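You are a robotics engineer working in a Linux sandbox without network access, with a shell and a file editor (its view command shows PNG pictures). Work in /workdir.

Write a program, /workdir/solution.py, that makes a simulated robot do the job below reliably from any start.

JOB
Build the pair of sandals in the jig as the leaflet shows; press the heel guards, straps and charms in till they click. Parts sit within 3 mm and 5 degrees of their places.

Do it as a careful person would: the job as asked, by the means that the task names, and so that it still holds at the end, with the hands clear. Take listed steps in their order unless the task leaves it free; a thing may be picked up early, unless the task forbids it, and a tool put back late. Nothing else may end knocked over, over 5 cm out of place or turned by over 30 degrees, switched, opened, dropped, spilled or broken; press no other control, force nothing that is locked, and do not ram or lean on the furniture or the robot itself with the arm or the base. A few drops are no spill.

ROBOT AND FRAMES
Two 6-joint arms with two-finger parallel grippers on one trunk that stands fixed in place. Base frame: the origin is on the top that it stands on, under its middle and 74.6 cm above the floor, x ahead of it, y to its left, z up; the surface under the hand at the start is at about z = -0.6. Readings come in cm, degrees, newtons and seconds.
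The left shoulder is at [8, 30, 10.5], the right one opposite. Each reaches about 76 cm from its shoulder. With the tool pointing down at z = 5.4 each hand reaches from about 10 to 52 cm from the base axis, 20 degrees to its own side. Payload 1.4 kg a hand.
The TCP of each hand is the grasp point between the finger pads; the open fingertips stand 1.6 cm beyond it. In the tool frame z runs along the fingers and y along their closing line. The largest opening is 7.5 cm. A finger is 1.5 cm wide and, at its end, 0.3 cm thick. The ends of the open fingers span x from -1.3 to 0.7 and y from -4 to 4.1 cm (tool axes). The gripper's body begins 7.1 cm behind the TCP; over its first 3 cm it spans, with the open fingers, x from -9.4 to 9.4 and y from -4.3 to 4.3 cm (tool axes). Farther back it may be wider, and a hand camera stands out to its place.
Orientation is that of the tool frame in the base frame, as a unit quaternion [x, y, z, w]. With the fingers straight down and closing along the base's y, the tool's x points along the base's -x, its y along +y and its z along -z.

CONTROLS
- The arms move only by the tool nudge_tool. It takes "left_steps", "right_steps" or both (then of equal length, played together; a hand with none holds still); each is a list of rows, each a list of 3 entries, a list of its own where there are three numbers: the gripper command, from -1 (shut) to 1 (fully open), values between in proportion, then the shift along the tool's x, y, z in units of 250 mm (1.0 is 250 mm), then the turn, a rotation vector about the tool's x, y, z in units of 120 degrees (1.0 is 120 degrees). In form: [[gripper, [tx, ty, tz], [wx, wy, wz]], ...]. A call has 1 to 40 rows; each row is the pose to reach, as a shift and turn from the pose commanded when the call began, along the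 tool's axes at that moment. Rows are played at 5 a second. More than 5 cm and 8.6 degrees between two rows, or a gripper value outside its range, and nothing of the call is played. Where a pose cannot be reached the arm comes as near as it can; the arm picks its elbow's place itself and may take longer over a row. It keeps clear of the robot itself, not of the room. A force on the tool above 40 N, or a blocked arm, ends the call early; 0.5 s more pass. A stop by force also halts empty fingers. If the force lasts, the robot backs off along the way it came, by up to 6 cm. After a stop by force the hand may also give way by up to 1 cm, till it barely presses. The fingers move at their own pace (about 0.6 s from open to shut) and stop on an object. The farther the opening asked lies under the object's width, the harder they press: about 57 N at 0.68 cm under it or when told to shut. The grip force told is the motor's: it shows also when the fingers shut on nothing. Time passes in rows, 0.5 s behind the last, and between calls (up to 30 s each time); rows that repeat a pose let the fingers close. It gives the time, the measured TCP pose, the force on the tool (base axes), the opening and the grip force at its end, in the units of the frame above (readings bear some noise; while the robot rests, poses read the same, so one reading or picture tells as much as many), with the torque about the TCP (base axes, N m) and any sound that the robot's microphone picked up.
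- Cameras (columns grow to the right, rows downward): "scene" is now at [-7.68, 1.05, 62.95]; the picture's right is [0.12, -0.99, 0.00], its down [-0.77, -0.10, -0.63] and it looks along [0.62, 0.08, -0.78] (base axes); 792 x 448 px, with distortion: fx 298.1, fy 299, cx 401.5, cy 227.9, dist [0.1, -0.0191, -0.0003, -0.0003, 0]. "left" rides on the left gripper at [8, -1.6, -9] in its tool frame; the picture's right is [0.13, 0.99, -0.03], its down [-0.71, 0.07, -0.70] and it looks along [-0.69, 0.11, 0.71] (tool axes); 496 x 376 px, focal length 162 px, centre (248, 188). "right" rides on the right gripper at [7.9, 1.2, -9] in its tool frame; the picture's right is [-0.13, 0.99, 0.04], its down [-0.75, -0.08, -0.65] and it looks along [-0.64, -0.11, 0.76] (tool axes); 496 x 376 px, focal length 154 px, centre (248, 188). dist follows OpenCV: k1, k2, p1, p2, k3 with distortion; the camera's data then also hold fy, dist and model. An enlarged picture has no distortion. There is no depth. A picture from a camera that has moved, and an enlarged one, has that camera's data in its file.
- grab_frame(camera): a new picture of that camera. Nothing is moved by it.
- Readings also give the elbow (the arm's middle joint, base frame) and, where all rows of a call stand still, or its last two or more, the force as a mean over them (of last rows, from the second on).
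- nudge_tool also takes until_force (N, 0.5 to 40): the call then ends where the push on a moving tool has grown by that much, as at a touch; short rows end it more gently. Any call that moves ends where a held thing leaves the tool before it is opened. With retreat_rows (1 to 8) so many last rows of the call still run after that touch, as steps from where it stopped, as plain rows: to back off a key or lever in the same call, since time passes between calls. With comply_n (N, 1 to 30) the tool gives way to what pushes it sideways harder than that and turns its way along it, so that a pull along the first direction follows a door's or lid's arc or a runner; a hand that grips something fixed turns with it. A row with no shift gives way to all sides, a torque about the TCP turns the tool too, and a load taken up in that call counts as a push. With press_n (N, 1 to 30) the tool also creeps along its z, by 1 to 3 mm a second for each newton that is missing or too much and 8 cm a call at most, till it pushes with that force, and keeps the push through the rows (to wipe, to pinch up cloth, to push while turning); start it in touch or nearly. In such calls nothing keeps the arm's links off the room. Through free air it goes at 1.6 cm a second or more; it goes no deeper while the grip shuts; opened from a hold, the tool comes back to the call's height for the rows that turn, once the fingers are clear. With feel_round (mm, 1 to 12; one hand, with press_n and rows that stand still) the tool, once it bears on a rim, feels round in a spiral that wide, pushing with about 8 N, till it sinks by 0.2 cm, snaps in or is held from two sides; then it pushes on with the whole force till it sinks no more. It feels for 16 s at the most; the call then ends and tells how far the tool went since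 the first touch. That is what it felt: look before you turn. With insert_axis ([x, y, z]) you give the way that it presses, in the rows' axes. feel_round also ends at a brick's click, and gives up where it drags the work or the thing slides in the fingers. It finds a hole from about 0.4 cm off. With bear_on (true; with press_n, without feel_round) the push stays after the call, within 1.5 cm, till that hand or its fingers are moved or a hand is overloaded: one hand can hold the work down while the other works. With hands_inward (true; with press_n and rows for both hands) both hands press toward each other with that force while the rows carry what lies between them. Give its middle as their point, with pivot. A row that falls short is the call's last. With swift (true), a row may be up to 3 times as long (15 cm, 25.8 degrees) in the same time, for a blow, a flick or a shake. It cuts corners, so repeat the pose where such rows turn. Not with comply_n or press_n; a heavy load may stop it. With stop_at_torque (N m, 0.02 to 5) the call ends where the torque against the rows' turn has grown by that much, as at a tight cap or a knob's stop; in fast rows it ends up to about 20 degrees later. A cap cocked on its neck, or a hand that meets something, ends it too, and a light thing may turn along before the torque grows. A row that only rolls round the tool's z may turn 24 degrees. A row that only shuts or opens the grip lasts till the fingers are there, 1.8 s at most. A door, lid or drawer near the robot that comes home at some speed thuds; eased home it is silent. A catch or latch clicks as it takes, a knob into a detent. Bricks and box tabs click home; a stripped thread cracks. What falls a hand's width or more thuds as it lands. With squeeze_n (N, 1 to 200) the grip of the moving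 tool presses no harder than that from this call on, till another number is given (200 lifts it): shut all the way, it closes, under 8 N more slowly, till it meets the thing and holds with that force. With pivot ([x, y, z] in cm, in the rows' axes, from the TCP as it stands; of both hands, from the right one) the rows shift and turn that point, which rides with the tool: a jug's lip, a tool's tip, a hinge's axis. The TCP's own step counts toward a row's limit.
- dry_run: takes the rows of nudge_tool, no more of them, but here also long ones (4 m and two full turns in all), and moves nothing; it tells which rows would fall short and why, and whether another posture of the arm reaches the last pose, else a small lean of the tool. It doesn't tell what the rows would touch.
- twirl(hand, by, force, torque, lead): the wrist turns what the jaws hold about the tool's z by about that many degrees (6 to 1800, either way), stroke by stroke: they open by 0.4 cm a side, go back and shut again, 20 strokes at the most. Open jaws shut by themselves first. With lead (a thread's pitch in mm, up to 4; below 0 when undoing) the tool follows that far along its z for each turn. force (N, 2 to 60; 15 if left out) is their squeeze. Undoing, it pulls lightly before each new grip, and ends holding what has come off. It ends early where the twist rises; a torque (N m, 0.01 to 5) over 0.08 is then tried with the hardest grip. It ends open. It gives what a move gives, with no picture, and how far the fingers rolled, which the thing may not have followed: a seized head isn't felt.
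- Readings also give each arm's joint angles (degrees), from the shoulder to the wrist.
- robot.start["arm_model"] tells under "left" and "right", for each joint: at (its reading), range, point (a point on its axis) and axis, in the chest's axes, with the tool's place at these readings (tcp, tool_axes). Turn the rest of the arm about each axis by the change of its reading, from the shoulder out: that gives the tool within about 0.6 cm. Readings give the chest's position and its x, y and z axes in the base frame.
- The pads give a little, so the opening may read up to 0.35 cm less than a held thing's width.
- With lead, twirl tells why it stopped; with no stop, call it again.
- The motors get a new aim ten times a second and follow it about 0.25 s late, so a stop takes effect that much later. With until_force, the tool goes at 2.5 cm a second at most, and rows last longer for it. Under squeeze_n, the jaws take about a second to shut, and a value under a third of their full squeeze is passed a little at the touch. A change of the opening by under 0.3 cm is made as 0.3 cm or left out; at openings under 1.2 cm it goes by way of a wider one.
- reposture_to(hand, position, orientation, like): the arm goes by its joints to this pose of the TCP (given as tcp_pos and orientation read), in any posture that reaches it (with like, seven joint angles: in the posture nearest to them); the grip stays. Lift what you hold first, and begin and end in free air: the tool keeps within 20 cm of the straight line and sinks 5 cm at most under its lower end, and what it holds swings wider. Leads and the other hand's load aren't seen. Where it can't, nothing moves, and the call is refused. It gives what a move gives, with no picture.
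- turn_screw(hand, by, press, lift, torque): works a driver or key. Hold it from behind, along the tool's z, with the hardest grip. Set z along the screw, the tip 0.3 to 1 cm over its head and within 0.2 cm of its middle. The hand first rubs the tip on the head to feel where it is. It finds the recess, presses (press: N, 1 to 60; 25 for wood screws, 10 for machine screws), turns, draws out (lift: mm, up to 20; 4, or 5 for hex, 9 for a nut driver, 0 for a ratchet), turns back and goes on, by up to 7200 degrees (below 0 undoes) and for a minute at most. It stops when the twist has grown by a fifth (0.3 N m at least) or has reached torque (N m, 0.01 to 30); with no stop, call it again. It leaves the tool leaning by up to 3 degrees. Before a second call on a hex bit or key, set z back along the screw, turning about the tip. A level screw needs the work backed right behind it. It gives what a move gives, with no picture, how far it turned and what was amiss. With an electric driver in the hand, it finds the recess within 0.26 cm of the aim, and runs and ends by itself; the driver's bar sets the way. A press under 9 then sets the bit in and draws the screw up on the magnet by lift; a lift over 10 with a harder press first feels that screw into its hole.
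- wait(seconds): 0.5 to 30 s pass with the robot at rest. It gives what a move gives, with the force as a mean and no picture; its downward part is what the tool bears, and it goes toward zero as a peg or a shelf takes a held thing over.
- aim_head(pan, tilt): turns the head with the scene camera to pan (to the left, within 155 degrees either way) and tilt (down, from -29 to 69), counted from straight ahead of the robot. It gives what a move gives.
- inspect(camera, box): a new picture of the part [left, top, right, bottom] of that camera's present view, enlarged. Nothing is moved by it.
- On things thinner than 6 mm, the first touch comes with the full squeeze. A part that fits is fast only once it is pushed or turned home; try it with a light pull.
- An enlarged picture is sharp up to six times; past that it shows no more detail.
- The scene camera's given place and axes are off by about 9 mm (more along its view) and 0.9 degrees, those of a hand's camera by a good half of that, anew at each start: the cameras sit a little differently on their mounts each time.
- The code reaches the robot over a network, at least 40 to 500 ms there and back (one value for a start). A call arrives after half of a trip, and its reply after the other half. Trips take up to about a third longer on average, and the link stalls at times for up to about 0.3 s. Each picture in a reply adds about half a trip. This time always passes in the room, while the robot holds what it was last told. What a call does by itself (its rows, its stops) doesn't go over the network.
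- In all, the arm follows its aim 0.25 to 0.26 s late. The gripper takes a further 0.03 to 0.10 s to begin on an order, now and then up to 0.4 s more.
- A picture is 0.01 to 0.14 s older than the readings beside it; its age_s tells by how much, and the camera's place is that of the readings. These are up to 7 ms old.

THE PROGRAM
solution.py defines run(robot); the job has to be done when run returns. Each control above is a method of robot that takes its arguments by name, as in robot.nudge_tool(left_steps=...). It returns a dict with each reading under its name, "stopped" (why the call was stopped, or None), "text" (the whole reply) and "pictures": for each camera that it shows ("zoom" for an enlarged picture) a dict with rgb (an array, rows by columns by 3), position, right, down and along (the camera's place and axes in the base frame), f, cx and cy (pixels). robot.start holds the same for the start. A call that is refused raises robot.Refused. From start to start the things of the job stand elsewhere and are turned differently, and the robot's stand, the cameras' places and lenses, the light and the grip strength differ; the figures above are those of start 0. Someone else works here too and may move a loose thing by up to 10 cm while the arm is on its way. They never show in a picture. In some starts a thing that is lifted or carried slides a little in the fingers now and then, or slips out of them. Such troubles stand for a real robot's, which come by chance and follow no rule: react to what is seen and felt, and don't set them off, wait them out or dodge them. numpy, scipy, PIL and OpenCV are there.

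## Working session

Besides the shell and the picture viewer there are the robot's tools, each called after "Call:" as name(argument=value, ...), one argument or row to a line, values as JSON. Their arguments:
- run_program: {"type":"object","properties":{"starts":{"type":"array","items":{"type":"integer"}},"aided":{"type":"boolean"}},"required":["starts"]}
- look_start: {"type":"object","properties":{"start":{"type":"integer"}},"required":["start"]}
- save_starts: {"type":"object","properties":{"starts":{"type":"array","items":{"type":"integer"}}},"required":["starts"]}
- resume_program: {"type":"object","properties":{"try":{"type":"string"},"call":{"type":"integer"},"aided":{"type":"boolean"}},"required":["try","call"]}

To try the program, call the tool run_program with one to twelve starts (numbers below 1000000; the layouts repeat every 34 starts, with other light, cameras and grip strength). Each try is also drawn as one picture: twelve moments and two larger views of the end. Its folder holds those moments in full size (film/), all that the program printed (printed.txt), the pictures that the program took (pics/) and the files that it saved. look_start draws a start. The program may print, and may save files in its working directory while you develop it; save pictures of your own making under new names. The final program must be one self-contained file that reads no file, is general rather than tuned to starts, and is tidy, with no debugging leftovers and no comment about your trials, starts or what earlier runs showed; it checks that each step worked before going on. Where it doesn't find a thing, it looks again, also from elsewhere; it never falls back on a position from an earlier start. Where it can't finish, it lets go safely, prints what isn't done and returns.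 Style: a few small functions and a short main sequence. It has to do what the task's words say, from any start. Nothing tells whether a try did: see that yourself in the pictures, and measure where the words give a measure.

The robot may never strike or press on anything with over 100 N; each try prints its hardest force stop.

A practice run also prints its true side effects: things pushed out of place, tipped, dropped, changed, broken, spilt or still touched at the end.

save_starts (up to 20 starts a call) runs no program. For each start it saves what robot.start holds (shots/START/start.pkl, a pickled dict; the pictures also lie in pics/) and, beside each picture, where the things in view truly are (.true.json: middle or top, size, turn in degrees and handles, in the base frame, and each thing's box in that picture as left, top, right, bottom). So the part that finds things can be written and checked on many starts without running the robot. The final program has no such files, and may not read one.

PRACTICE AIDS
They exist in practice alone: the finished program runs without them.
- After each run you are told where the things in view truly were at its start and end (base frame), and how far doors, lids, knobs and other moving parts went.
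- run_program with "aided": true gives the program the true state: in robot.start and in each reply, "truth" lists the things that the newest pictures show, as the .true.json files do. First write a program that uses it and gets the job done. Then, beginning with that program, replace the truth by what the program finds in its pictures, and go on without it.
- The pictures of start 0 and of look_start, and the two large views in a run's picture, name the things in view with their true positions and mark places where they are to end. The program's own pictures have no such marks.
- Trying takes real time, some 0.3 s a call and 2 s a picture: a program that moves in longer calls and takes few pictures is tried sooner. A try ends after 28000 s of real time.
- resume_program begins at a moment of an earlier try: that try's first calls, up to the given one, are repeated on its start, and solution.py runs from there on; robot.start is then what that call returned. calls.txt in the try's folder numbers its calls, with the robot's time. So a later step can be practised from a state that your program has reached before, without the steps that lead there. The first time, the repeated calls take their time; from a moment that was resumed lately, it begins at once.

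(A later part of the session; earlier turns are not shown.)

```bash
cd /workdir; cat src/3_vision.py src/4_arm.py
```

```text
# ------------------------------------------------------------------ fitting shapes to pictures

def camera_pose(picture):
    u, _, v = np.linalg.svd(np.array([picture['right'], picture['down'], picture['along']], float).T)
    return pose(picture['position'], u @ v)


class View:
    """A picture with the pose of its camera, and how light grey looks to that camera."""

    def __init__(self, picture, T, white=np.full(3, 150.)):
        self.rgb, self.T, self.white, self.blurs = picture['rgb'], T, white, {}
        self.focal = np.array([picture['f'], picture.get('fy') or picture['f']])
        self.centre = np.array([picture['cx'], picture['cy']]) - .5
        self.lens = np.zeros(2) if picture.get('dist') is None else picture['dist'][:2]
        self.size = np.array(self.rgb.shape[1::-1])

    def pixels(self, seen):
        """Pixels of points that are given in the camera's frame."""
        ray = seen[..., :2] / np.maximum(seen[..., 2:], 1e-3)
        if any(self.lens):
            r2 = np.minimum((ray * ray).sum(-1, keepdims=True), 3)
            ray = ray * (1 + self.lens[0] * r2 + self.lens[1] * r2 * r2)
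        return ray * self.focal + self.centre

    def project(self, points):
        return self.pixels(move(inv(self.T), points))

    def shows(self, pixels, border=0):
        return ((pixels >= border) & (pixels <= self.size - 1 - border)).all(-1)

    def cropped(self, point, size):
        left, top, right, bottom = zoom_box(self, point, size, 20)
        part = copy.copy(self)
        part.rgb, part.centre, part.blurs = self.rgb[top:bottom, left:right], self.centre - (left, top), {}
        part.size = np.array(part.rgb.shape[1::-1])
        return part

    def blurred(self, scale):
        if scale not in self.blurs:
            self.blurs[scale] = cv2.GaussianBlur(self.rgb.astype('f'), (0, 0), .7 * scale)
        return self.blurs[scale]


def zoom_box(view, point, size, least):
    """The pixels that hold the ball of this size around the point."""
    seen = move(inv(view.T), point)
    half = np.maximum(least, view.focal[0] * size / 2 * np.hypot(seen[:2], seen[2]) / max(seen[2], 3) ** 2)
    half = np.minimum(half, view.size / 2)
    middle = np.clip(view.project(point), half, view.size - half)
    return np.r_[middle - half, middle + half].round().astype(int).tolist()


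def hidden(points, triangles):
    """Which points lie behind the back faces among the triangles, seen from the origin."""
    volume = np.linalg.det(triangles)
    triangles, volume = triangles[volume > 1e-9], volume[volume > 1e-9].astype('f')
    a, b, c = (points.astype('f') @ np.cross(triangles[:, i - 1], triangles[:, i]).T.astype('f') for i in range(3))
    nearer = (1 - .04 / norm(points, axis=1)).astype('f')[:, None]
    return ((a >= 0) & (b >= 0) & (c >= 0) & ((a + b + c) * nearer > volume)).any(1)


Edges = namedtuple('Edges', 'index pixels normals outline weight')


def edges(mesh, T, view, blockers=None):
    """The edge samples in sight; on the outline, their normals point outward."""
    C = inv(view.T) @ T
    sight = unit(inv(C)[:3, 3] - mesh.points)
    front1, front2 = (mesh.face1 * sight).sum(1), (mesh.face2 * sight).sum(1)
    outline = (front1 * front2 < 0) & mesh.convex
    crease = mesh.sharp & (front1 > .05) & (front2 > .05)
    seen = move(C, mesh.points)
    pixels = view.pixels(seen)
    i = np.flatnonzero((outline | crease) & (mesh.weight > 0) & (seen[:, 2] > 2) & view.shows(pixels, 3))
    triangles = move(C, mesh.tri)
    if blockers is not None:
        triangles = np.r_[triangles, move(inv(view.T), blockers)]
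    i = i[~hidden(seen[i], triangles)]
    along = view.pixels(seen[i] + .01 * mesh.along[i] @ C[:3, :3].T) - pixels[i]
    length = np.minimum(1, 100 * norm(along, axis=1) * seen[i, 2] / view.focal[0])
    normals = unit(along)[:, ::-1] * (-1, 1) * np.where(front1[i] > 0, 1, -1)[:, None]
    return Edges(i, pixels[i], normals, outline[i], length * mesh.weight[i])


def scan(view, found, scale):
    """Offsets (pixels) and strengths of the picture's edges across each sample."""
    steps = np.arange(-9, 10) * scale
    across, along = found.normals[:, None, None], found.normals[:, None, None, ::-1] * (1, -1)
    grid = found.pixels[:, None, None] + across * steps[:, None, None] + along * scale * np.array([[-1.2], [0], [1.2]])
    colours = cv2.remap(view.blurred(scale), grid.astype('f').reshape(len(grid), -1, 2), None, cv2.INTER_LINEAR,
                        borderMode=cv2.BORDER_REPLICATE).reshape(len(grid), -1, 3, 3).mean(2)
    change = colours[:, 2:] - colours[:, :-2]
    contrast = np.sqrt((change.mean(2) ** 2 + 3 * change.var(2)) / (colours[:, 1:-1].mean(2) + 15))
    a, b, c = contrast[:, :-2], contrast[:, 1:-1], contrast[:, 2:]
    peak = (b > a) & (b >= c)
    offsets = steps[2:-2] + scale * peak * (c - a) / np.maximum(2 * (2 * b - a - c), 1e-6)
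    return offsets, peak * b * b / (b * b + .5)


def match_edges(mesh, T, view, found, offsets, strengths, width):
    """For each sample: how its pixel follows the pose, the miss to its likeliest edge, and that edge's worth."""
    points = move(T, mesh.points[found.index])
    seen = move(inv(view.T), points)
    pixels, normals = view.pixels(seen), found.normals
    misses = offsets - ((pixels - found.pixels) * normals).sum(1)[:, None]
    worths = strengths * np.exp(-.5 * (misses / width) ** 2)
    best = np.arange(len(points)), worths.argmax(1)
    slope = np.c_[normals * view.focal, -(normals * (pixels - view.centre)).sum(1)] / seen[:, 2:] @ view.T[:3, :3].T
    slopes = np.c_[slope, np.radians(np.cross(points - T[:3, 3], slope))]
    return np.c_[slopes, misses[best], worths[best], found.weight]


def fit(mesh, guess, views, spread, blockers=None, scales=(4, 2, 1, 1), axes=np.eye(3), start=None):
    """The pose near the guess at which the shape's edges lie on those in the views, and the share that do."""
    T = guess if start is None else start
    prior = np.kron(np.eye(2), axes.T) / np.array(spread)[:, None]
    prior = prior.T @ prior
    for scale in scales:
        scans = [(view, edges(mesh, T, view, blockers)) for view in views]
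        scans = [(view, found, *scan(view, found, scale)) for view, found in scans if len(found.index) > 5]
        if not scans:
            return T, 0.
        for width in scale * np.array([3, 2.2, 1.6, 1.2, .9, .7]):
            rows = np.vstack([match_edges(mesh, T, *s, width) for s in scans])
            slopes, (miss, worth, weight) = rows[:, :6], rows[:, 6:].T
            trusted = slopes.T * weight * worth / (worth + .15) / (4 * width * width)
            T = nudged(T, np.linalg.solve(prior + trusted @ slopes, trusted @ miss - prior @ gap(guess, T)))
    return T, weight @ worth / weight.sum()


def edge_field(image):
    """Each pixel's edge strength (0 to 1) and the doubled angle of its gradient, as a complex number."""
    image = image.astype('f')
    grey = image.mean(2, keepdims=True)
    image = grey + 1.7 * (image - grey)
    slope = (cv2.Sobel(image, -1, 1, 0) + 1j * cv2.Sobel(image, -1, 0, 1)) / 4
    field = (slope * slope).mean(2) / (grey[..., 0] + 15)
    return field / (abs(field) + 1)


# Hue (degrees), its tolerance and the range of saturation, after white balance
COLOURS = {'blue': (-153, 20, .3, 9), 'pink': (-15, 16, .25, .8), 'cream': (53, 14, .27, .62), 'orange': (32, 13, .5, 9),
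           'teal': (178, 18, .3, 9), 'yellow': (53, 12, .58, 9), 'green': (115, 25, .3, 9), 'red': (2, 15, .5, 9),
           'purple': (-88, 25, .22, 9), 'white': (0, 999, -1, .09), 'dark': (0, 999, -1, .25)}


def chroma(balanced):
    """Colour as a complex number: its angle is the hue, its length the saturation."""
    red, green, blue = np.moveaxis(np.log(balanced + .03), -1, 0)
    return red - (green + blue) / 2 + .866j * (green - blue)


def tint(balanced, colour):
    """How much each pixel looks like this colour, from 0 to 1."""
    hue, tolerance, least, most = COLOURS[colour]
    c = chroma(balanced)
    off = np.degrees(np.angle(c * np.exp(-1j * np.radians(hue)).astype('F')))
    inside = np.minimum(abs(c) - least, most - abs(c)) / .1 + .5
    level = balanced.max(-1)
    bright = {'white': level - .45, 'dark': np.minimum(.62 - level, 9 * level)}.get(colour, level - .08) / .15
    return (np.exp(-(off / tolerance) ** 4) * inside.clip(0, 1) * bright.clip(0, 1)).astype('f')


def evidence(image, white, colour, border):
    """Maps of how well an outline (16 directions) or a crease (8) would lie on each pixel."""
    image = cv2.GaussianBlur(image.astype('f'), (0, 0), .6)
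    field, shade = edge_field(image), tint(image / white.astype('f'), colour)
    ways = np.exp(2j * np.pi * np.arange(16) / 16).astype('F')
    creases = [abs(field) * ((field / (abs(field) + 1e-6) / way ** 2).real.clip(0, 1)) ** 2 for way in ways[:8]]
    outlines = []
    for k, way in enumerate(ways):
        inside, outside = (ndimage.shift(shade, (step * way.imag, step * way.real), order=1) for step in (1.8, -1.8))
        outlines.append(creases[k % 8] + inside * (1 - outside) - .6)
    maps = [cv2.GaussianBlur(m.astype('f'), (0, 0), .8) for m in outlines + [.6 * (c - .2) for c in creases]]
    return np.pad(maps, ((0, 0), (border, border), (border, border)))


def search(mesh, poses, view, reach, colour, blockers=None, detail=50):
    """Slides each pose across the view, by up to `reach` cm, to where it matches best: scores and poses."""
    depth = move(inv(view.T), move(poses[0], mesh.middle))[2]
    scale = min(1., detail * depth / (mesh.size * view.focal[0]))
    per_cm = scale * view.focal[0] / depth
    r = int(reach * per_cm) + 1
    small = cv2.resize(view.rgb, None, fx=scale, fy=scale, interpolation=cv2.INTER_AREA)
    windows = np.lib.stride_tricks.sliding_window_view(evidence(small, view.white, colour, r + 1), (2 * r + 1,) * 2, (1, 2))
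    scores, slid = [], []
    for T in poses:
        found = edges(mesh, T, view, blockers)
        x, y = ((found.pixels + .5) * scale + .5).round().astype(int).T
        way = np.round(np.arctan2(*found.normals.T[::-1]) * 8 / np.pi).astype(int)
        total = np.tensordot(found.weight.astype('f'), windows[np.where(found.outline, way % 16, 16 + way % 8), y, x], 1)
        dy, dx = np.unravel_index(total.argmax(), total.shape)
        scores.append(total.max() * mesh.step / (3 * mesh.size))
        slid.append(pose(view.T[:3, :2] @ (dx - r, dy - r) / per_cm) @ T)
    return np.array(scores), np.array(slid)


def best_pose(part, poses, view, reach, spread, tries=4, blockers=None):
    """The best fit among the poses that match best when slid across the view: its score and the pose."""
    scores, slid = search(part.mesh, poses, view, reach, part.colour, blockers)
    pixel = part.mesh.size * view.focal[0] / norm(slid[0, :3, 3] - view.T[:3, 3]) / 50
    scales = np.maximum(1, np.array([1.5, 1, .6, .3]) * pixel)
    fits = [fit(part.mesh, slid[i], [view], spread, blockers, scales) for i in np.argsort(-scores)[:tries]]
    fitted = np.array([T for T, _ in fits])
    scores = (search(part.mesh, fitted, view, 0, part.colour, blockers)[0] + [share for _, share in fits]) / 2
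    return scores.max(), fitted[scores.argmax()]


# ------------------------------------------------------------------ the arms

LINKS = [('z', (0, 0, 0)), ('y', (2, 0, 0)), ('y', (0, 0, 26.4)), ('y', (-6, 0, 24.5)), ('x', (0, 0, 7.4)), ('z', (0, 0, 0))]
TOOL = pose((4.4, 0, 16.63))
LIMITS = np.array([(-145, 145), (-88, 118), (2, 175), (-88, 88), (-88, 88), (-118, 118)])
FRICTION = np.array([.25, .7, -.55, .55, .55, .4])  # how far each joint trails its command, signed for dithering
DOWN = turn('y', 180)
WIDEST, TIP = 7.5, 1.6
# A finger's cross-sections: z, back and front x, inner and outer y
FINGER = np.array([(TIP, -.5, .65, .005, .2), (-1.1, -3, .65, .08, .68), (-3, -5, .65, .2, 1.5), (-5.2, -8.5, .65, .28, 2.55)])


def chain(q):
    """Frames of the six joints and of the tool, in the arm's own frame."""
    frames = [np.eye(4)]
    for j, (axis, offset) in enumerate(LINKS):
        frames.append(frames[-1] @ pose(offset) @ turn(axis, q[..., j]))
    return np.stack(frames[1:] + [frames[-1] @ TOOL], -3)


def forward(q):
    return chain(q)[..., -1, :, :]


def inverse(T):
    """Joint angles for tool poses in the arm's own frame; NaN where out of reach."""
    wrist = (T @ inv(TOOL))[..., :3, 3]
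    q1 = np.arctan2(wrist[..., 1], wrist[..., 0])
    R = turn('z', -np.degrees(q1)) @ T
    pitch = (np.arctan2(R[..., 0, 2], R[..., 2, 2]) + np.pi / 4) % (2 * np.pi) - np.pi / 4
    x, z = norm(wrist[..., :2], axis=-1) - 2 - 7.4 * np.sin(pitch), wrist[..., 2] - 7.4 * np.cos(pitch)
    upper, fore = 26.4, np.hypot(6, 24.5)
    cos = (x * x + z * z - upper ** 2 - fore ** 2) / (2 * upper * fore)
    bend = np.arccos(np.where(abs(cos) < .97, cos, np.nan))
    q2 = np.arctan2(x, z) - np.arctan2(fore * np.sin(bend), upper + fore * np.cos(bend))
    q3 = bend + np.arctan2(6, 24.5)
    q5, q6 = -np.arcsin(np.clip(R[..., 1, 2], -1, 1)), np.arctan2(R[..., 1, 0], R[..., 1, 1])
    return np.degrees(np.stack([q1, q2, q3, pitch - q2 - q3, q5, q6], -1))


def leeway(q):
    """Degrees to the nearest joint limit."""
    return np.nan_to_num(np.minimum(q - LIMITS[:, 0], LIMITS[:, 1] - q).min(-1), nan=-99)


def gravity_loads(q):
    """Rough moments of the arm's weight about its joints."""
    frames = chain(q)
    places, axes = frames[..., :6, :3, 3], np.stack([frames[..., j, :3, 'xyz'.index(a)] for j, (a, _) in enumerate(LINKS)], -2)
    masses = np.array([0, .6, 1.1, .75, .65, .8])
    centres = np.concatenate([places[..., :5, :], move(frames[..., 5, :, :], [(.5, 0, 7)])], -2)
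    levers = np.einsum('jk,...kx->...jx', np.triu(np.ones((6, 6))) * masses, centres) - masses[::-1].cumsum()[::-1, None] * places
    return (np.cross(levers, (0, 0, -.1)) * axes).sum(-1)


def finger_rings(width, side):
    return [np.array([(x, side * (y + width / 2), z) for x, y in ((back, inner), (front, inner), (front, outer), (back, outer))])
            for z, back, front, inner, outer in FINGER]


class Arm:
    """One arm: what its motors read (`read`), where its joints truly are (`q`), and its moves."""

    # Calibration terms: base pose, camera mount, joint offsets, sag under gravity, backlash
    USUAL = np.array([[0] * 6, [0] * 6, [0] * 6, [0, .04, 0, .3, .3, 0], [-.18, -.02, 0, 0, -.02, -.07]])
    SPREAD = np.array([[1.5, 1.5, 1.5, 1, 1.5, 2], [.4, .4, .4, .5, .5, .5], [1e-3, 1, 1.5, 2, 2, 2],
                       [1e-3, .04, .08, .2, .2, .2], [.06, .03, .03, .03, .03, .05]])

    def __init__(self, robot, side, stand):
        self.robot, self.side, self.stand, self.other = robot, side, stand, None
        self.mounting = pose((6, 30 if side == 'left' else -30, 10.5))
        self.picture = robot.start['pictures'][side]
        self.given_base, self.given_mount = stand @ self.mounting, inv(self.tool_reading(robot.start)) @ inv(self.mounting) @ camera_pose(self.picture)
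        self.sightings, self.bias, self.grip, self.white = [], np.zeros(6), 1., np.full(3, 150.)
        self.use(self.USUAL)
        self.take_readings(robot.start)
        self.synchronise()

    def use(self, terms):
        self.terms, self.base = terms, nudged(self.given_base, terms[0])
        self.mount = self.given_mount @ nudged(np.eye(4), terms[1])

    def errors(self, read, drive=0.):
        return self.terms[2] + self.terms[3] * gravity_loads(read) + self.terms[4] * np.tanh(4 * drive)

    def tool_reading(self, reply):
        R = Rotation.from_quat(reply[self.side + '_orientation']).as_matrix()
        return inv(self.mounting) @ pose(reply[self.side + '_tcp_pos'], R)

    def take_readings(self, reply):
        """Blends the joint readings with the tool's finer position reading."""
        a, sign = reply[self.side + '_joint angles'], -1 if self.side == 'left' else 1
        read = np.array([sign * a[0], a[1], a[3], a[4], sign * (a[5] - 90), sign * a[6]])
        tool, places = self.tool_reading(reply), forward(read + np.r_[np.zeros((1, 6)), .01 * np.eye(6)])
        slopes = gap(places[0], places[1:]).T / .01
        trust = slopes.T / np.array([.015, .015, .015, .08, .08, .08]) ** 2
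        self.read = read + np.linalg.solve(np.eye(6) / .04 ** 2 + trust @ slopes, trust @ gap(places[0], tool))
        self.reply, self.width = reply, reply[self.side + '_grip_width']

    def synchronise(self):
        """Commands the present pose outright, so that the next rows start from a known command."""
        self.command = self.read
        for back in (0, .5, 2):
            target = self.read.clip(LIMITS[:, 0] + back, LIMITS[:, 1] - back) - (0, 0, back, 0, 0, 0)
            T = self.mounting @ forward(target)
            try:
                self.take_readings(self.robot.reposture_to(
                    hand=self.side, position=T[:3, 3].tolist(), like=self.reply[self.side + '_joint angles'],
                    orientation=Rotation.from_matrix(T[:3, :3]).as_quat().tolist()))
            except self.robot.Refused:
                continue
            self.command = target
            return

    @property
    def q(self):
        return self.read + self.errors(self.read, self.command - self.read)

    @property
    def tool(self):
        return self.place(self.q)

    def place(self, q):
        return self.base @ forward(q)

    def joints(self, T):
        return inverse(inv(self.base) @ T)

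    def leeway(self, q):
        return leeway(q - self.terms[2])

    def calibrate(self):
        """Fits the arm's errors to all sightings of things whose pose is known."""
        read, drive, seen, truth, trust = (np.array(column) for column in zip(*self.sightings))

        def misses(x):
            self.use(x.reshape(5, 6) * self.SPREAD + self.USUAL)
            placed = self.place(read + self.errors(read, drive)) @ self.mount @ seen
            return np.r_[(gap(truth, placed) * trust).ravel(), x]
        best = least_squares(misses, ((self.terms - self.USUAL) / self.SPREAD).ravel(), loss='soft_l1', f_scale=2.5, max_nfev=20)
        return misses(best.x)[:-30].reshape(-1, 6)

    def rows(self, commands):
        steps = inv(forward(self.command)) @ forward(commands)
        return {self.side + '_steps': [[self.grip, (s[:3, 3] / 25).tolist(), (w / 120).tolist()] for s, w in zip(steps, angles(steps))]}

    def play(self, commands, **options):
        for first in range(0, len(commands), 24):
            part = np.array(commands[first:first + 24])
            self.take_readings(self.robot.nudge_tool(**self.rows(part), **options))
            self.command = part[-1]
            if self.reply['stopped'] or 'short' in self.reply['text']:
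                why = self.reply['stopped'] or 'the arm fell short'
                log('STOP', self.reply['stopped'], self.reply['text'][-260:].replace('\n', ' '), self.read, part[-1])  # DEV
                self.synchronise()
                raise Trouble(why)

    def commands(self, path):
        return path - self.errors(path - self.terms[2]) + self.bias

    def view(self, point, size):
        """An enlarged picture of the ball of this size around the point."""
        camera = self.tool @ self.mount
        reply = self.robot.inspect(camera=self.side, box=zoom_box(View(self.picture, camera), point, size, 31))
        keep('hand', reply, T=camera, white=self.white, tool=self.tool, width=self.width, note=NOTE[0], side=self.side)  # DEV
        return View(reply['pictures']['zoom'], camera, self.white)
```

```bash
cd /workdir; cat src/5_survey.py src/6_moves.py
```

```text
# ------------------------------------------------------------------ maps of the table

TABLE = np.array([(-60, -43), (60, 37)])  # its corners; walls stand at its left and far edges


class Chart:
    """A regular grid over part of the table; rows run along y."""

    def __init__(self, low, high, step):
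        self.low, self.step = np.asarray(low, float), step
        self.shape = tuple(np.round((np.asarray(high) - low) / step).astype(int)[::-1] + 1)

    def cells(self, points):
        return (np.asarray(points)[..., :2] - self.low) / self.step

    def points(self, height=0.):
        y, x = np.indices(self.shape, 'f')
        return np.dstack([x * self.step + self.low[0], y * self.step + self.low[1], np.full_like(x, height)])

    def lookup(self, image, points):
        x, y = np.moveaxis(np.nan_to_num(self.cells(points)).round().astype(int), -1, 0)
        return image[y.clip(0, self.shape[0] - 1), x.clip(0, self.shape[1] - 1)]

    def paint(self, image, outline, value):
        cv2.fillPoly(image, [np.round(self.cells(outline) * 16).astype('int32')], float(value), shift=4)


def stitch(tiles, focal=1200):
    """One large picture from enlarged ones that share their camera."""
    corners = np.array([(np.array([(0, 0), t['rgb'].shape[1::-1]]) - (t['cx'], t['cy'])) * focal / t['f'] for t in tiles])
    low = corners.min((0, 1))
    size = (corners.max((0, 1)) - low).astype(int).tolist()
    rgb = np.zeros((*size[::-1], 3), 'uint8')
    for tile, (first, _) in zip(tiles, corners):
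        zoom = focal / tile['f']
        cv2.warpAffine(tile['rgb'], np.c_[zoom * np.eye(2), first - low + (zoom - 1) / 2], size, rgb, borderMode=cv2.BORDER_TRANSPARENT)
    return dict(tiles[0], rgb=rgb, f=focal, cx=-low[0], cy=-low[1])


def from_above(view, chart, height):
    """What the view shows on the level plane at this height, and where it shows anything."""
    pixels = view.project(chart.points(height)).astype('f')
    image = cv2.remap(view.rgb, pixels, None, cv2.INTER_LINEAR)
    return image.astype('f'), view.shows(pixels) & image.any(-1)


def match_outlines(view, chart, height, outlines, turns):
    """For each cell: how well level outlines at this height, centred there, lie on edges, and at which turn."""
    image, shown = from_above(view, chart, height)
    field = edge_field(cv2.GaussianBlur(image, (0, 0), .6)) * ndimage.binary_erosion(shown, iterations=3)
    shape = [fft.next_fast_len(n + int(16 / chart.step)) for n in chart.shape]
    spectrum = fft.fft2(ndimage.gaussian_filter(field, .8).astype('F'), shape)
    corners = [o @ (1, 1j) for o in outlines]
    sides = [(a, b - a, int(abs(b - a) / chart.step * 2) + 1) for c in corners for a, b in zip(c, np.roll(c, -1))]
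    samples = np.concatenate([a + span * (np.arange(n) + .5) / n for a, span, n in sides]) / chart.step
    normals = np.concatenate([np.full(n, -span ** 2 / abs(span) / n) for _, span, n in sides])
    best, best_turn = np.full(chart.shape, -1, 'f'), np.zeros(chart.shape, 'f')
    for angle in turns:
        way, template = np.exp(1j * np.radians(angle)), np.zeros(shape, 'F')
        at = samples * way
        np.add.at(template, (at.imag.round().astype(int), at.real.round().astype(int)), normals * way ** 2 / abs(normals).sum())
        score = fft.ifft2(spectrum * fft.fft2(template).conj()).real[:chart.shape[0], :chart.shape[1]]
        best_turn[score > best] = angle
        best = np.maximum(best, score)
    return best, best_turn


def peaks(chart, height, score, turns, count, apart):
    """The best matches that lie this far apart, as (score, pose)."""
    score, found = score.copy(), []
    for _ in range(count):
        y, x = np.unravel_index(score.argmax(), score.shape)
        found.append((score[y, x], pose((*(chart.low + chart.step * np.array([x, y])), height)) @ turn('z', turns[y, x])))
        cv2.circle(score, (int(x), int(y)), int(apart / chart.step), -1, -1)
    return found


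def find_jig(view):
    """The jig's pose in the frame that the view's camera is given in."""
    chart = Chart((10, -50), (66, 50), .35)
    fits = match_outlines(view, chart, .5, [PLATE, *POCKETS], np.arange(-150, -29, 3))
    score, T = peaks(chart, .5 - JIG_TOP, *fits, 1, 1)[0]
    return T, score


PLAN = Chart(*TABLE, .16)


def silhouette(view, points, height=.6):
    """Mask, on the plan of the table at this height, of what these points' hull hides in the view."""
    eye = view.T[:3, 3]
    flat = eye + (points - eye) * (eye[2] - height) / np.maximum(eye[2] - points[:, 2:], 1)
    mask = np.zeros(PLAN.shape, 'uint8')
    PLAN.paint(mask, cv2.convexHull(flat[:, :2].astype('f'))[:, 0], 1)
    return cv2.dilate(mask, np.ones((5, 5), 'uint8')) > 0


def not_table(balanced, shown):
    """Mask of the plan's cells that do not have the table's colour."""
    soft = cv2.GaussianBlur(balanced, (0, 0), 1.2)
    colour, level = chroma(soft), soft.mean(-1)
    sample = shown & (abs(colour) > .07) & (level > .5)
    usual = np.median(colour.real[sample]) + 1j * np.median(colour.imag[sample])
    plain = (abs(colour - usual) < .05 + .2 * abs(usual)) & (level > .4 * np.median(level[sample]))
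    return ndimage.binary_opening(shown & ~plain, iterations=2)


def thick_parts(mask, radius):
    """The portion of a mask on the plan that discs of this radius can cover."""
    core = ndimage.distance_transform_edt(mask) * PLAN.step > radius
    return ndimage.distance_transform_edt(~core) * PLAN.step < radius + .5 if core.any() else core


def likely_spots(part, balanced, allowed):
    """Points on the plan where a patch of the part's size and colour shows."""
    shade, sigma = tint(balanced, part.colour), part.mesh.size / 5 / PLAN.step
    if part.colour == 'white':
        field = edge_field(150 * cv2.GaussianBlur(balanced, (0, 0), .6)) * allowed
        busy = ndimage.gaussian_filter(abs(field), sigma) - abs(ndimage.gaussian_filter(field, sigma))
        likeness = 3 * busy * cv2.GaussianBlur(shade * allowed, (0, 0), sigma / 2)
    else:
        likeness = cv2.GaussianBlur(shade * allowed, (0, 0), sigma) - .8 * cv2.blur(shade, (int(7 * sigma),) * 2) * (part.kind != 'rack')
    spots = peaks(PLAN, .6, likeness, 0 * likeness, 8, part.mesh.size / 2)
    return [T[:3, 3] for score, T in spots if score > max(.05, .3 * spots[0][0])]


def outline_poses(part, view, allowed):
    """For each good match of a long flat part's outline: both ways round that it may lie."""
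    top, bottom = part.mesh.hull[:, 2].max(), part.mesh.hull[:, 2].min()
    chart = Chart(*TABLE, .3)
    score, turns = match_outlines(view, chart, top - bottom, part.outlines, np.arange(0, 360, 5))
    spots = peaks(chart, -bottom, score * PLAN.lookup(allowed, chart.points()), turns, 6, 5)
    return [T @ turn('z', [-2, 0, 2, 178, 180, 182]) for _, T in spots]


def lowered(mesh, T, eye, support):
    """The pose, slid along the line of sight till the shape rests on the support's height."""
    sight = unit(move(T, mesh.middle) - eye)
    steps = np.arange(-6, 6, .02)[:, None] * sight
    clearance = move(T, mesh.hull)[:, 2].min() + steps[:, 2] - support(move(T, mesh.middle) + steps)
    return pose(steps[np.argmax(clearance <= 0)]) @ T if clearance.min() <= 0 else T


def matches(part, view, pose_sets, support, reach):
    """Score and pose of the best fit from each set of poses."""
    found = []
    for poses in pose_sets:
        middle = move(poses[0], part.mesh.middle)
        if all(norm((middle - place)[:2]) > 2 for place in part.wrong_places):
            poses = np.array([lowered(part.mesh, T, view.T[:3, 3], support) for T in poses])
            found.append(best_pose(part, poses, view.cropped(middle, 1.7 * part.mesh.size + 1), reach, (.5, .5, .1, 2, 2, 10), 2))
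    return [(score, T) for score, T in found if score > .4]


def best_assignment(group, options):
    """One pose or None for each of these like parts, no two in the same place."""
    def worth(choice):
        places = [move(T, part.mesh.middle) for part, (_, T) in zip(group, choice) if T is not None]
        apart = all(norm(a - b) > 2.5 for a, b in itertools.combinations(places, 2))
        return sum(score for score, _ in choice) * apart
    return [T for _, T in max(itertools.product(*(found + [(.1, None)] for found in options)), key=worth)]


def find_parts(view, wanted, known, ground, covered):
    """Looks for the wanted parts, the large ones first. Returns the mask of other things on the table."""
    image, shown = from_above(view, PLAN, .6)
    balanced, heights, known = image / view.white.astype('f'), ground.copy(), list(known)
    shapes = [silhouette(view, move(thing.T, thing.mesh.hull)) for thing in known]
    clutter = not_table(balanced, shown) & ~covered
    allowed = shown & ~covered & ~thick_parts(clutter & ~np.any(shapes, 0), 6)
    for thing in known[1:]:
        stamp(heights, thing.mesh, thing.T)

    def kin(part):
        return -round(part.mesh.size), part.kind, part.colour
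    for _, group in itertools.groupby(sorted(wanted, key=kin), kin):
        group = list(group)
        part = group[0]
        taken = np.any([shape & (thing.colour == part.colour) for thing, shape in zip(known, shapes)], 0)
        if part.outlines is None:
            spots = likely_spots(part, balanced, allowed & ~taken)
            sets, reach = [part.poses_at(spot, 8 + 30 / part.mesh.size) for spot in spots], .3 * part.mesh.size
        else:
            sets, reach = outline_poses(part, view, allowed & ~taken), .5
        support = (lambda p: Room.chart.lookup(heights, p)) if part.kind == 'charm' else (lambda p: 0)
        options = [matches(one, view, sets, support, reach) for one in group]
        log('options', part.name, [[round(float(s), 2) for s, _ in o] for o in options])  # DEV
        for one, T in zip(group, best_assignment(group, options)):
            one.T, one.seen_closely = T, False
            if T is not None:
                known.append(one)
                shapes.append(silhouette(view, move(T, one.mesh.hull)))
                stamp(heights, one.mesh, T)
    return clutter & ~np.any(shapes, 0)


def clutter_heights(clutter):
    """Guesses the height of unknown things from their breadth; the leaflet is the one that is broad and tall."""
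    labels, count = ndimage.label(ndimage.binary_opening(clutter, iterations=3))
    radii = PLAN.step * np.array([0, *ndimage.maximum(ndimage.distance_transform_edt(labels), labels, np.arange(count) + 1)])
    heights = np.select([radii > 7.5, radii > 2.2], [40, 10], 1.5 * radii)[labels]
    return PLAN.lookup(np.pad(heights[1:-1, 1:-1], 1), Room.chart.points()).astype('f')


# ------------------------------------------------------------------ keeping clear

def box(low, high, step):
    """Points on a box's faces."""
    sides = [np.linspace(a, b, int((b - a) / step) + 2) for a, b in zip(low, high)]
    grid = np.stack(np.meshgrid(*sides), -1).reshape(-1, 3)
    return grid[((grid == low) | (grid == high)).any(1)]


BODY = np.vstack([box((-9.4, -4.6, -11), (1.5, 4.6, -7.1), 1.6), box((1.5, -3.3, -11), (9.6, 3.3, -7.3), 1.6),
                  box((-8.5, -4, -20), (0, 4, -11), 3)])
BODY_CORNERS = np.vstack([box((-9.4, -4.6, -11), (9.6, 4.6, -7.1), 6), box((-8.5, -4, -20), (0, 4, -19), 9)])
BASE_PLATE = rounded(9, 22, .2)


def finger_points(width):
    points = []
    for z in TIP - np.array([0, .25, .5, .8, 1.2, 1.8, 2.7, 3.6, 4.6, 5.7, 6.8]):
        back, front, inner, outer = (np.interp(-z, -FINGER[:, 0], column) for column in FINGER.T[1:])
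        points += itertools.product(np.linspace(back, front, 5), np.outer((-1, 1), (inner + width / 2, outer + width / 2)).ravel(), [z])
    return np.array(points)


def bones(arm, q):
    """Points along the arm's links, from the shoulder to the hand."""
    frames = arm.base @ chain(q)
    local = {1: [(0, 0, 0), (0, 0, 9), (0, 0, 18)], 2: [(0, 0, 0), (-6, 0, 3), (-6, 0, 10), (-6, 0, 17)], 3: [(0, 0, 0)], 5: [(0, 0, 0)]}
    return np.concatenate([move(frames[..., j, :, :], points) for j, points in local.items()], -2)


class Room:
    """The height of all that stands on the table, widened for fingers, hands and links."""
    chart = Chart((-72, -60), (72, 48), .2)

    def __init__(self, heights):
        self.fine = cv2.dilate(heights, cv2.getStructuringElement(cv2.MORPH_CROSS, (3, 3)))
        self.wide = cv2.dilate(heights, cv2.getStructuringElement(cv2.MORPH_ELLIPSE, (9, 9)))
        self.vast = cv2.dilate(heights, np.ones((51, 51), 'uint8'))

    def headroom(self, heights, points):
        return (points[..., 2] - self.chart.lookup(heights, points)).min(-1)

    def in_sight(self, eye, point):
        """Whether nothing but the point's close surroundings hides it."""
        ray = point + unit(eye - point)[..., None, :] * np.arange(1.5, 12, .4)[:, None]
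        return self.headroom(self.fine, ray) > 0


def stamp(heights, mesh, T):
    """Raises the height map by a shape."""
    triangles = move(T, mesh.tri)
    triangles = triangles[np.cross(triangles[:, 1] - triangles[:, 0], triangles[:, 2] - triangles[:, 0])[:, 2] > 1e-5]
    low = np.maximum(Room.chart.cells(triangles.min((0, 1))).astype(int) - 1, 0)
    area = heights[low[1]:low[1] + int(5 * mesh.size) + 4, low[0]:low[0] + int(5 * mesh.size) + 4]
    layer, tops = np.zeros_like(area), triangles[..., 2].max(1)
    for k in np.argsort(tops) if area.size else []:
        Room.chart.paint(layer, triangles[k, :, :2] - low * Room.chart.step, tops[k])
    np.maximum(area, layer, out=area)


def bare_table(stand):
    """Height map of the walls, the jig and the arms' base plates."""
    x, y, _ = np.moveaxis(Room.chart.points(), -1, 0)
    heights = np.where((x < TABLE[0, 0] - 4) | (y > TABLE[1, 1]), 99, 0).astype('f')
    for outline, height in [(PLATE, JIG_TOP), *((pocket, POCKET_FLOOR) for pocket in POCKETS)]:
        Room.chart.paint(heights, outline, height)
    for y in (-30, 30):
        Room.chart.paint(heights, move(stand, ring(BASE_PLATE + (6, y), 0)), 1.5)
    return heights


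def arm_is_clear(arm, q, room):
    """Whether the links clear the room, and the arm clears the trunk, the other arm and its own shoulder."""
    links, hand = bones(arm, q), move(arm.place(q), BODY_CORNERS)
    pole = move(arm.stand, np.linspace((0, 0, 0), (-7, 0, 60), 13))
    others = np.vstack([pole, bones(arm.other, arm.other.q), move(arm.other.tool, [(-4, 0, -10), (4, 0, -10), (0, 0, -2)])])

    def distance(a, b):
        return norm(a[..., None, :] - b[..., None, :, :], axis=-1).min((-1, -2))
    wrist = move(inv(arm.base), links[..., -1:, :])[..., 0, :2]
    return ((arm.leeway(q) > 1) & (room.headroom(room.vast, links[..., 1:, :]) > 4.5) & (norm(wrist, axis=-1) > 6)
            & (distance(links, others) > 11) & (distance(hand, others) > 7) & (distance(hand, links[..., :2, :]) > 6.5)
            & (distance(hand, move(arm.base, [(0, 0, -8), (0, 0, -4)])) > 7))


def joint_path(postures, stride):
    """Postures from the first through all others, so spaced that the tool moves at most `stride` cm between them."""
    path = [postures[:1]]
    for a, b in zip(postures, postures[1:]):
        T = forward(np.linspace(a, b, 21))
        fastest = max(norm(gap(T[:-1], T[1:]).reshape(-1, 2, 3) / [[1], [1.8]], axis=2).max(), abs(b - a).max() / 50)
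        path.append(np.linspace(a, b, int(np.ceil(20 * fastest / stride)) + 1)[1:])
    return np.vstack(path)


def detours(start, goal):
    """Postures by which a route might lead, the shortest ways first."""
    def vias(q):
        tucked = [np.array([q[0], *middle, 0, q[5]]) for middle in ((-10, 110, 75), (-15, 85, 80))]
        return [[q - (0, back, 0, 0, 0, 0)] for back in (0, 5, 10, 16, 24)] + [[t] for t in tucked] + [[q - (0, 6, 0, 0, 0, 0), t] for t in tucked]
    ways = [np.array([start, *a, *b[::-1], goal]) for a in vias(start) for b in vias(goal)]
    yield from sorted(ways, key=lambda way: norm(np.diff(way, axis=0) * (1, 1, .8, .5, .4, .3), axis=1).sum())
    for _ in range(150):
        yield np.array([start, *(np.array([start, goal]) + RANDOM.normal((0, -10, 0, -5, 0, 0), 14, (2, 6))), goal])


def plan_route(arm, goal, room, load=np.zeros((0, 3))):
    """A joint path on which the hand and its load gain height quickly and pass well over everything."""
    points = np.vstack([BODY, finger_points(max(arm.width, 3.75 * (arm.grip + 1)))[::3], load])
    for way in detours(arm.q, goal):
        path = joint_path(way, 1.2)
        T = arm.place(path)
        travelled = np.r_[0, norm(np.diff(T[:, :2, 3], axis=0), axis=1).cumsum()]
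        free = room.headroom(room.wide, move(T, points))
        needed = np.minimum(2.5, np.minimum(free[0] + .4 * travelled, free[-1] + .4 * (travelled[-1] - travelled)))
        clear = arm_is_clear(arm, path, room)
        if (free > np.minimum(needed, 2.8) - .3).all() and clear[clear.argmax():].all() and clear[:8].any():
            return way
    raise Trouble('no clear way for the %s arm' % arm.side)


def travel(arm, goal, room, load=np.zeros((0, 3))):
    way = plan_route(arm, goal, room, load)
    path = joint_path(np.vstack([arm.command, arm.commands(way[1:])]), 3.2 if len(load) else 4.3)
    arm.play(np.vstack([path[1:], path[-1:]]))


def park(arm, room, swing=0):
    """Raises the arm out of the scene camera's view and the other arm's way."""
    for turned, shoulder in itertools.product((swing, swing - 20, swing + 20), (-30, -18, -5, 5)):
        q = np.array([turned, shoulder, 55 - .8 * shoulder, 75, 0, 0])
        if arm_is_clear(arm, q, room) and room.headroom(room.wide, move(arm.place(q), np.vstack([BODY, (0, 0, TIP)]))) > 2:
            return travel(arm, q, room) if abs(arm.q - q).max() > 4 else None
    raise Trouble('no room to park the %s arm' % arm.side)


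def natural(arm, point, lean, twist):
    """Tool orientations at a point: leaning outward from the arm's base, and twisted about the tool's axis."""
    radial = point - arm.base[:3, 3]
    return turn('z', np.degrees(np.arctan2(radial[1], radial[0]))) @ turn('y', 180. - lean) @ turn('z', twist)


def viewpoints(arm, point, size, room):
    """Postures from which the hand's camera sees the point well, with their costs."""
    spots = np.array([(1.5, 0, 7), (3, 0, 10), (-3, 0, 9), (-6, 0, 14)]) * (1, 1, 1 + size / 50)
    lean, twist, spot = (a.ravel() for a in np.meshgrid(np.arange(0, 46, 15.), np.arange(-90, 91, 30.), np.arange(4)))
    R = natural(arm, point, lean, twist)
    T = pose(point - (R[:, :3, :3] @ spots[spot, :, None])[..., 0], R)
    q = arm.joints(T)
    good = arm.leeway(q) > 3
    T, q, cost = T[good], q[good], (lean / 20 + abs(twist) / 90 + spot)[good]
    good = arm_is_clear(arm, q, room) & (room.headroom(room.wide, move(T, np.vstack([BODY, finger_points(WIDEST)]))) > 1.5)
    return q[good], (cost + 4 * ~room.in_sight((T @ arm.mount)[:, :3, 3], point))[good]
```

```bash
cd /workdir; cat src/7_bench.py; cat solution.py; cat dev.py; cat t22.py; cat t9.py
```

```text
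# ------------------------------------------------------------------ getting to know the work place

def pocket_white(view, jig=np.eye(4)):
    """The colour of the pockets' light grey floors."""
    spots = ring([(x * side, y) for side in (-1, 1) for x in (4, 5, 6) for y in range(-5, 6)], POCKET_FLOOR)
    pixels = view.project(move(jig, spots))
    x, y = pixels[view.shows(pixels)].round().astype(int).T
    colours = view.rgb[y, x].astype(float)
    return np.median(colours[colours.min(1) >= np.median(colours.min(1))], 0)


def sight_jig(view):
    """Where the jig seems to be, for a camera whose pose may be a few centimetres and degrees off."""
    chart = Chart((-18, -18), (18, 18), .25)
    fits = match_outlines(view, chart, .7, [PLATE, *POCKETS], np.arange(-12, 13, 2))
    guess = peaks(chart, .7 - JIG_TOP, *fits, 1, 1)[0][1]
    best = guess, 0
    for shake in range(12):
        start = nudged(guess, RANDOM.normal(0, (.4, .4, .8, 3, 3, 1)) * (shake > 0))
        best = max(best, fit(JIG, guess, [view], (5, 5, 5, 9, 9, 9), scales=(6, 4, 3, 2, 1, 1), start=start), key=lambda f: f[1])
        if best[1] > .65:
            break
    return best


def calibrate(arm, room):
    """Shows the jig to the hand's camera from all round, and fits the arm's errors to that."""
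    middle, visited, whites = np.array([0, 0, JIG_TOP]), [], []
    spots = [middle + (x, y, 0) for x, y in ((0, 0), (-4, -4), (4, -4), (4, 4), (-4, 4))]
    for _ in range(18):
        q, cost = (np.concatenate(column) for column in zip(*(viewpoints(arm, spot, 30, room) for spot in spots)))
        novelty = np.min([norm((q - v) * (2, 1, 1, 1, 1, .5), axis=1) for v in visited], 0) if visited else 0
        visited.append(q[np.argmax(novelty - 8 * cost)])
        try:
            travel(arm, visited[-1], room)
        except Trouble:
            continue
        view = arm.view(middle, 26)
        T, score = fit(JIG, np.eye(4), [view], (1, 1, 1, 3, 3, 3), scales=(4, 3, 2, 1, 1))
        if score < .65:
            T, score = sight_jig(view)
        log('jig', arm.side, score, gap(np.eye(4), T))  # DEV
        if score > .55:
            arm.sightings.append((arm.read, arm.command - arm.read, inv(view.T) @ T, np.eye(4), 1 / np.array([.05, .05, .05, .12, .12, .12])))
            misses = arm.calibrate()
            whites.append(pocket_white(view, T))
            arm.white = np.median(whites, 0)
        if len(arm.sightings) >= 10:
            log('calibrated', arm.side, misses.std(0), arm.white, '\n', arm.terms)  # DEV
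            return
    raise Trouble('the %s camera does not make out the jig' % arm.side)


def scene_tiles(robot, whole):
    """Enlarged pictures that together cover the table within the arms' reach."""
    pixels = whole.project(Chart((-12, -76), (76, 76), 2).points().reshape(-1, 3))
    pixels = pixels[whole.shows(pixels)]
    width, height = whole.size // 4
    for top in np.arange(pixels[:, 1].min(), pixels[:, 1].max(), height - 8).clip(0, whole.size[1] - height):
        row = pixels[abs(pixels[:, 1] - top - height / 2) < height / 2, 0]
        for left in np.linspace(row.min(), row.max() - width, int(np.ceil((np.ptp(row) - 10) / (width - 10)))).clip(0):
            reply = robot.inspect(camera='scene', box=[int(left), int(top), int(left + width), int(top + height)])
            keep('tile', reply)  # DEV
            yield reply['pictures']['zoom']


def scene_view(robot):
    picture = robot.grab_frame(camera='scene')['pictures']['scene']
    return View(picture, camera_pose(picture))


def find_stand(robot):
    """The robot's pose in the jig's frame, roughly."""
    for pan in (0, 20, -20):
        robot.aim_head(pan=pan, tilt=60)
        T, score = find_jig(scene_view(robot))
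        if score > .45:
            return inv(T)
    raise Trouble('the jig is not in sight')


def overview(robot, stand):
    """A sharp picture of the whole table, its camera placed by the jig."""
    picture = stitch(list(scene_tiles(robot, scene_view(robot))))
    view = View(picture, stand @ camera_pose(picture))
    T, score = fit(JIG, np.eye(4), [view.cropped((0, 0, 0), 34)], (1.5, 1.5, 1.5, 1, 1, 3), scales=(5, 3, 2, 1, 1))
    view.T = inv(T) @ view.T
    view.white = pocket_white(view)
    log('overview', score, gap(np.eye(4), T), view.white)  # DEV
    return view


def robot_silhouette(view, arms):
    """Mask of what the robot itself covers in the view."""
    ball, stand = box((-4.5,) * 3, (4.5,) * 3, 10), arms[0].stand
    pieces = [move(stand, np.vstack([ring(circle(5.5), 0), ring(circle(4, 8, (-6, 0)), 45)]))]
    for arm in arms:
        joints = np.vstack([move(arm.base, (0, 0, -7)), bones(arm, arm.q)[[0, 3, 4, 7, 8]]])
        pieces += [np.vstack([a + ball, b + ball]) for a, b in zip(joints, joints[1:])]
        pieces += [move(arm.tool, np.vstack([BODY_CORNERS, finger_points(WIDEST)])), move(arm.base, ring(BASE_PLATE, -10))]
    return np.any([silhouette(view, piece) for piece in pieces], 0)
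import sys,pickle,time
sys.path.insert(0,'/workdir')
import sandals
from sandals import *
def run(robot):
    stand=find_stand(robot)
    arms=[Arm(robot,s,stand) for s in('left','right')];arms[0].other,arms[1].other=arms[::-1]
    H=bare_table(stand);x,y,_=np.moveaxis(Room.chart.points(),-1,0);H=np.maximum(H,np.where((x<-11)&(y>15),35,np.where(y>21,10,0))).astype('f')
    room=Room(np.maximum(H,4.7))
    for a in arms:park(a,room)
    view=overview(robot,stand);r=robot.grab_frame(camera='scene')
    keep('whole',r,stand=stand,q=[a.q for a in arms],T=view.T,white=view.white)
    G=view.T@inv(camera_pose(r['pictures']['scene']))
    targets=[(t['name'],move(G,t['centre']),max(t['size'])) for t in r['truth'] if 'charm' in t['name'] or 'guard' in t['name']]
    targets+=[(t['name'],move(G,t['centre']),max(t['size'])) for t in r['truth'] if 'cushion' in t['name']][:2]
    ch=Chart((-60,-43),(60,21),.15);im,sh=from_above(view,ch,.7)
    for c in('green','red'):
        if c=='red' and any('heart' in t[0] for t in targets):continue
        t=cv2.GaussianBlur(tint(im/view.white,c),(0,0),3);t[(ch.points()[...,0]<-11)&(ch.points()[...,1]>15)]=0
        targets.append((c,ch.points(.7)[np.unravel_index(t.argmax(),t.shape)],1.8))
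    del view,im
    targets=[(n,np.r_[p[:2],max(p[2],.6)],s) for n,p,s in targets]+[('rack',np.array([x,14,1]),14) for x in(-5,5)]
    for a in arms:
        calibrate(a,room)
        for n,p,s in targets:
            if norm(p-a.base[:3,3])>norm(p-a.other.base[:3,3]):continue
            sandals.NOTE[0]=(n,p);seen=[]
            for k in range(2):
                try:
                    q,c=viewpoints(a,p,s,room);d=unit((a.place(q)@a.mount)[:,:3,3]-p)
                    if not len(q):log('no view',n,p);break
                    i=np.argmin(c+sum(6*d@e for e in seen));seen.append(d[i]);travel(a,q[i],room);a.view(p,s+3.5)
                except Trouble as e:log(n,p,e)
        sandals.NOTE[0]='';park(a,room)
from sandals import *
import pickle,glob,time
from mont import mont
np.set_printoptions(precision=2,suppress=True,linewidth=170)
def show(im,f='v/a.png',g=.75):cv2.imwrite(f,(255*(np.clip(im,0,255)/255)**g).astype('uint8')[...,::-1])
def bgr(im,g=.75):return np.ascontiguousarray((255*(np.clip(im,0,255)/255)**g).astype('uint8')[...,::-1])
def draw(view,items,scale=1,blockers=None):
    im=cv2.resize(bgr(view.rgb),None,fx=scale,fy=scale,interpolation=cv2.INTER_CUBIC)
    for m,T in items:
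        e=edges(m,T,view,blockers)
        for p,o in zip(e.pixels,e.outline):cv2.circle(im,tuple(int(round((c+.5)*scale-.5)) for c in p),1,(0,0,255) if o else (255,0,0),-1)
    return im
def unpack(p):
    if p['rgb'].ndim<3:p['rgb']=cv2.imdecode(p['rgb'],1)
    return p
def load(run):
    out=[];f=open(run+'/kept.pkl','rb')
    while 1:
        try:out.append(pickle.load(f))
        except EOFError:return out
SURVEYS=sorted(glob.glob('runs/018_start*'),key=lambda r:int(r.split('start')[1]))
def survey_of(run):
    D=load(run);w=[d for d in D if d['tag']=='whole'][0]
    pic=stitch([unpack(d['pictures']['zoom']) for d in D if d['tag']=='tile'])
    v=View(pic,w['T'],w['white']);G=v.T@inv(camera_pose(w['pictures']['scene']))
    return v,w,G
def handview(d):return View(unpack(d['pictures']['zoom']),d['T'],d['white'])
class FakeRobot:
    Refused=ValueError
    def __init__(s,n):s.start=pickle.load(open(f'/workdir/shots/{n}/start.pkl','rb'))
    def reposture_to(s,**k):return s.start
def fake_arms(n,stand,qs=None):
    r=FakeRobot(n);arms=[Arm(r,s,stand) for s in('left','right')];arms[0].other,arms[1].other=arms[::-1]
    for a,q in zip(arms,qs or [np.array([0,-30,79,75,0,0.])]*2):a.read=a.command=np.array(q)
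    return arms
from dev import *
import sys,sandals
ims=[]
for r in SURVEYS[int(sys.argv[1]):int(sys.argv[2])]:
    L=[];sandals.log=lambda *a:L.append(a)
    t0=time.time();v,w,G=survey_of(r);rack,parts=make_parts();S=w['stand'];arms=fake_arms(r.split('start')[1],S,w['q']);H=bare_table(S)
    cov=robot_silhouette(v,arms);cl=find_parts(v,[rack]+parts,[parts[0].host],H,cov);U=clutter_heights(cl);line=[]
    for p in parts:
        if p.T is None:line.append(p.name+' NONE');continue
        key=p.name.split();key=[k for k in key if not(p.kind=='cushion' and k in('left','right'))]
        d=[norm((move(G,t['centre'])-p.middle)[:2]) for t in w['truth'] if all(k in t['name'] for k in key)]
        if d and min(d)>3:line.append('%s ERR%.0f'%(p.name,min(d)))
    print(r[-2:],'%.0fs'%(time.time()-t0),line,[(l[1].split()[-2:][0],l[2]) for l in L if 'footbed' in l[1] or 'cloud' in l[1]])
    pickle.dump(({p.name:p.T for p in [rack]+parts},U),open(r+'/found.pkl','wb'))
    im=bgr(from_above(v,PLAN,.6)[0]/v.white*170);u=Room.chart.lookup(U,PLAN.points())
    im[cov]//=2;im[u>0]=im[u>0]*.4+np.where(u[u>0,None]>20,(0,0,150),np.where(u[u>0,None]>8,(0,100,150),(150,0,150)))
    for p in [rack]+parts:
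        if p.T is not None:cv2.polylines(im,[PLAN.cells(cv2.convexHull(move(p.T,p.mesh.hull)[:,:2].astype('f'))[:,0]).round().astype('int32')],1,(255,255,0))
    cv2.imwrite(r+'/found.png',im[::-1])
import json,glob,collections,numpy as np
def things(s):
    seen={}
    for f in glob.glob(f'shots/{s}/pics/*.true.json'):
        for t in json.load(open(f))['things']:seen[t['name'],tuple(t['centre'])]=t
    return list(seen.values())
if __name__=='__main__':
  for s in(0,34,68,1,35,69):print(s,[(t['name'].split()[0][:5]+t['name'].split()[-1][:2],*[round(c) for c in t['centre'][:2]],int(t['yaw'])) for t in things(s)][:9])
  R=collections.defaultdict(list)
  for s in list(range(36))+[68,69]:
    for t in things(s):
        x,y=t['centre'][:2];R[t['name'].split()[-1]].append((round(np.hypot(x-6,abs(y)-30)),s))
  for k,v in R.items():v.sort();print(k,len(v),v[:5],v[-12:])
```

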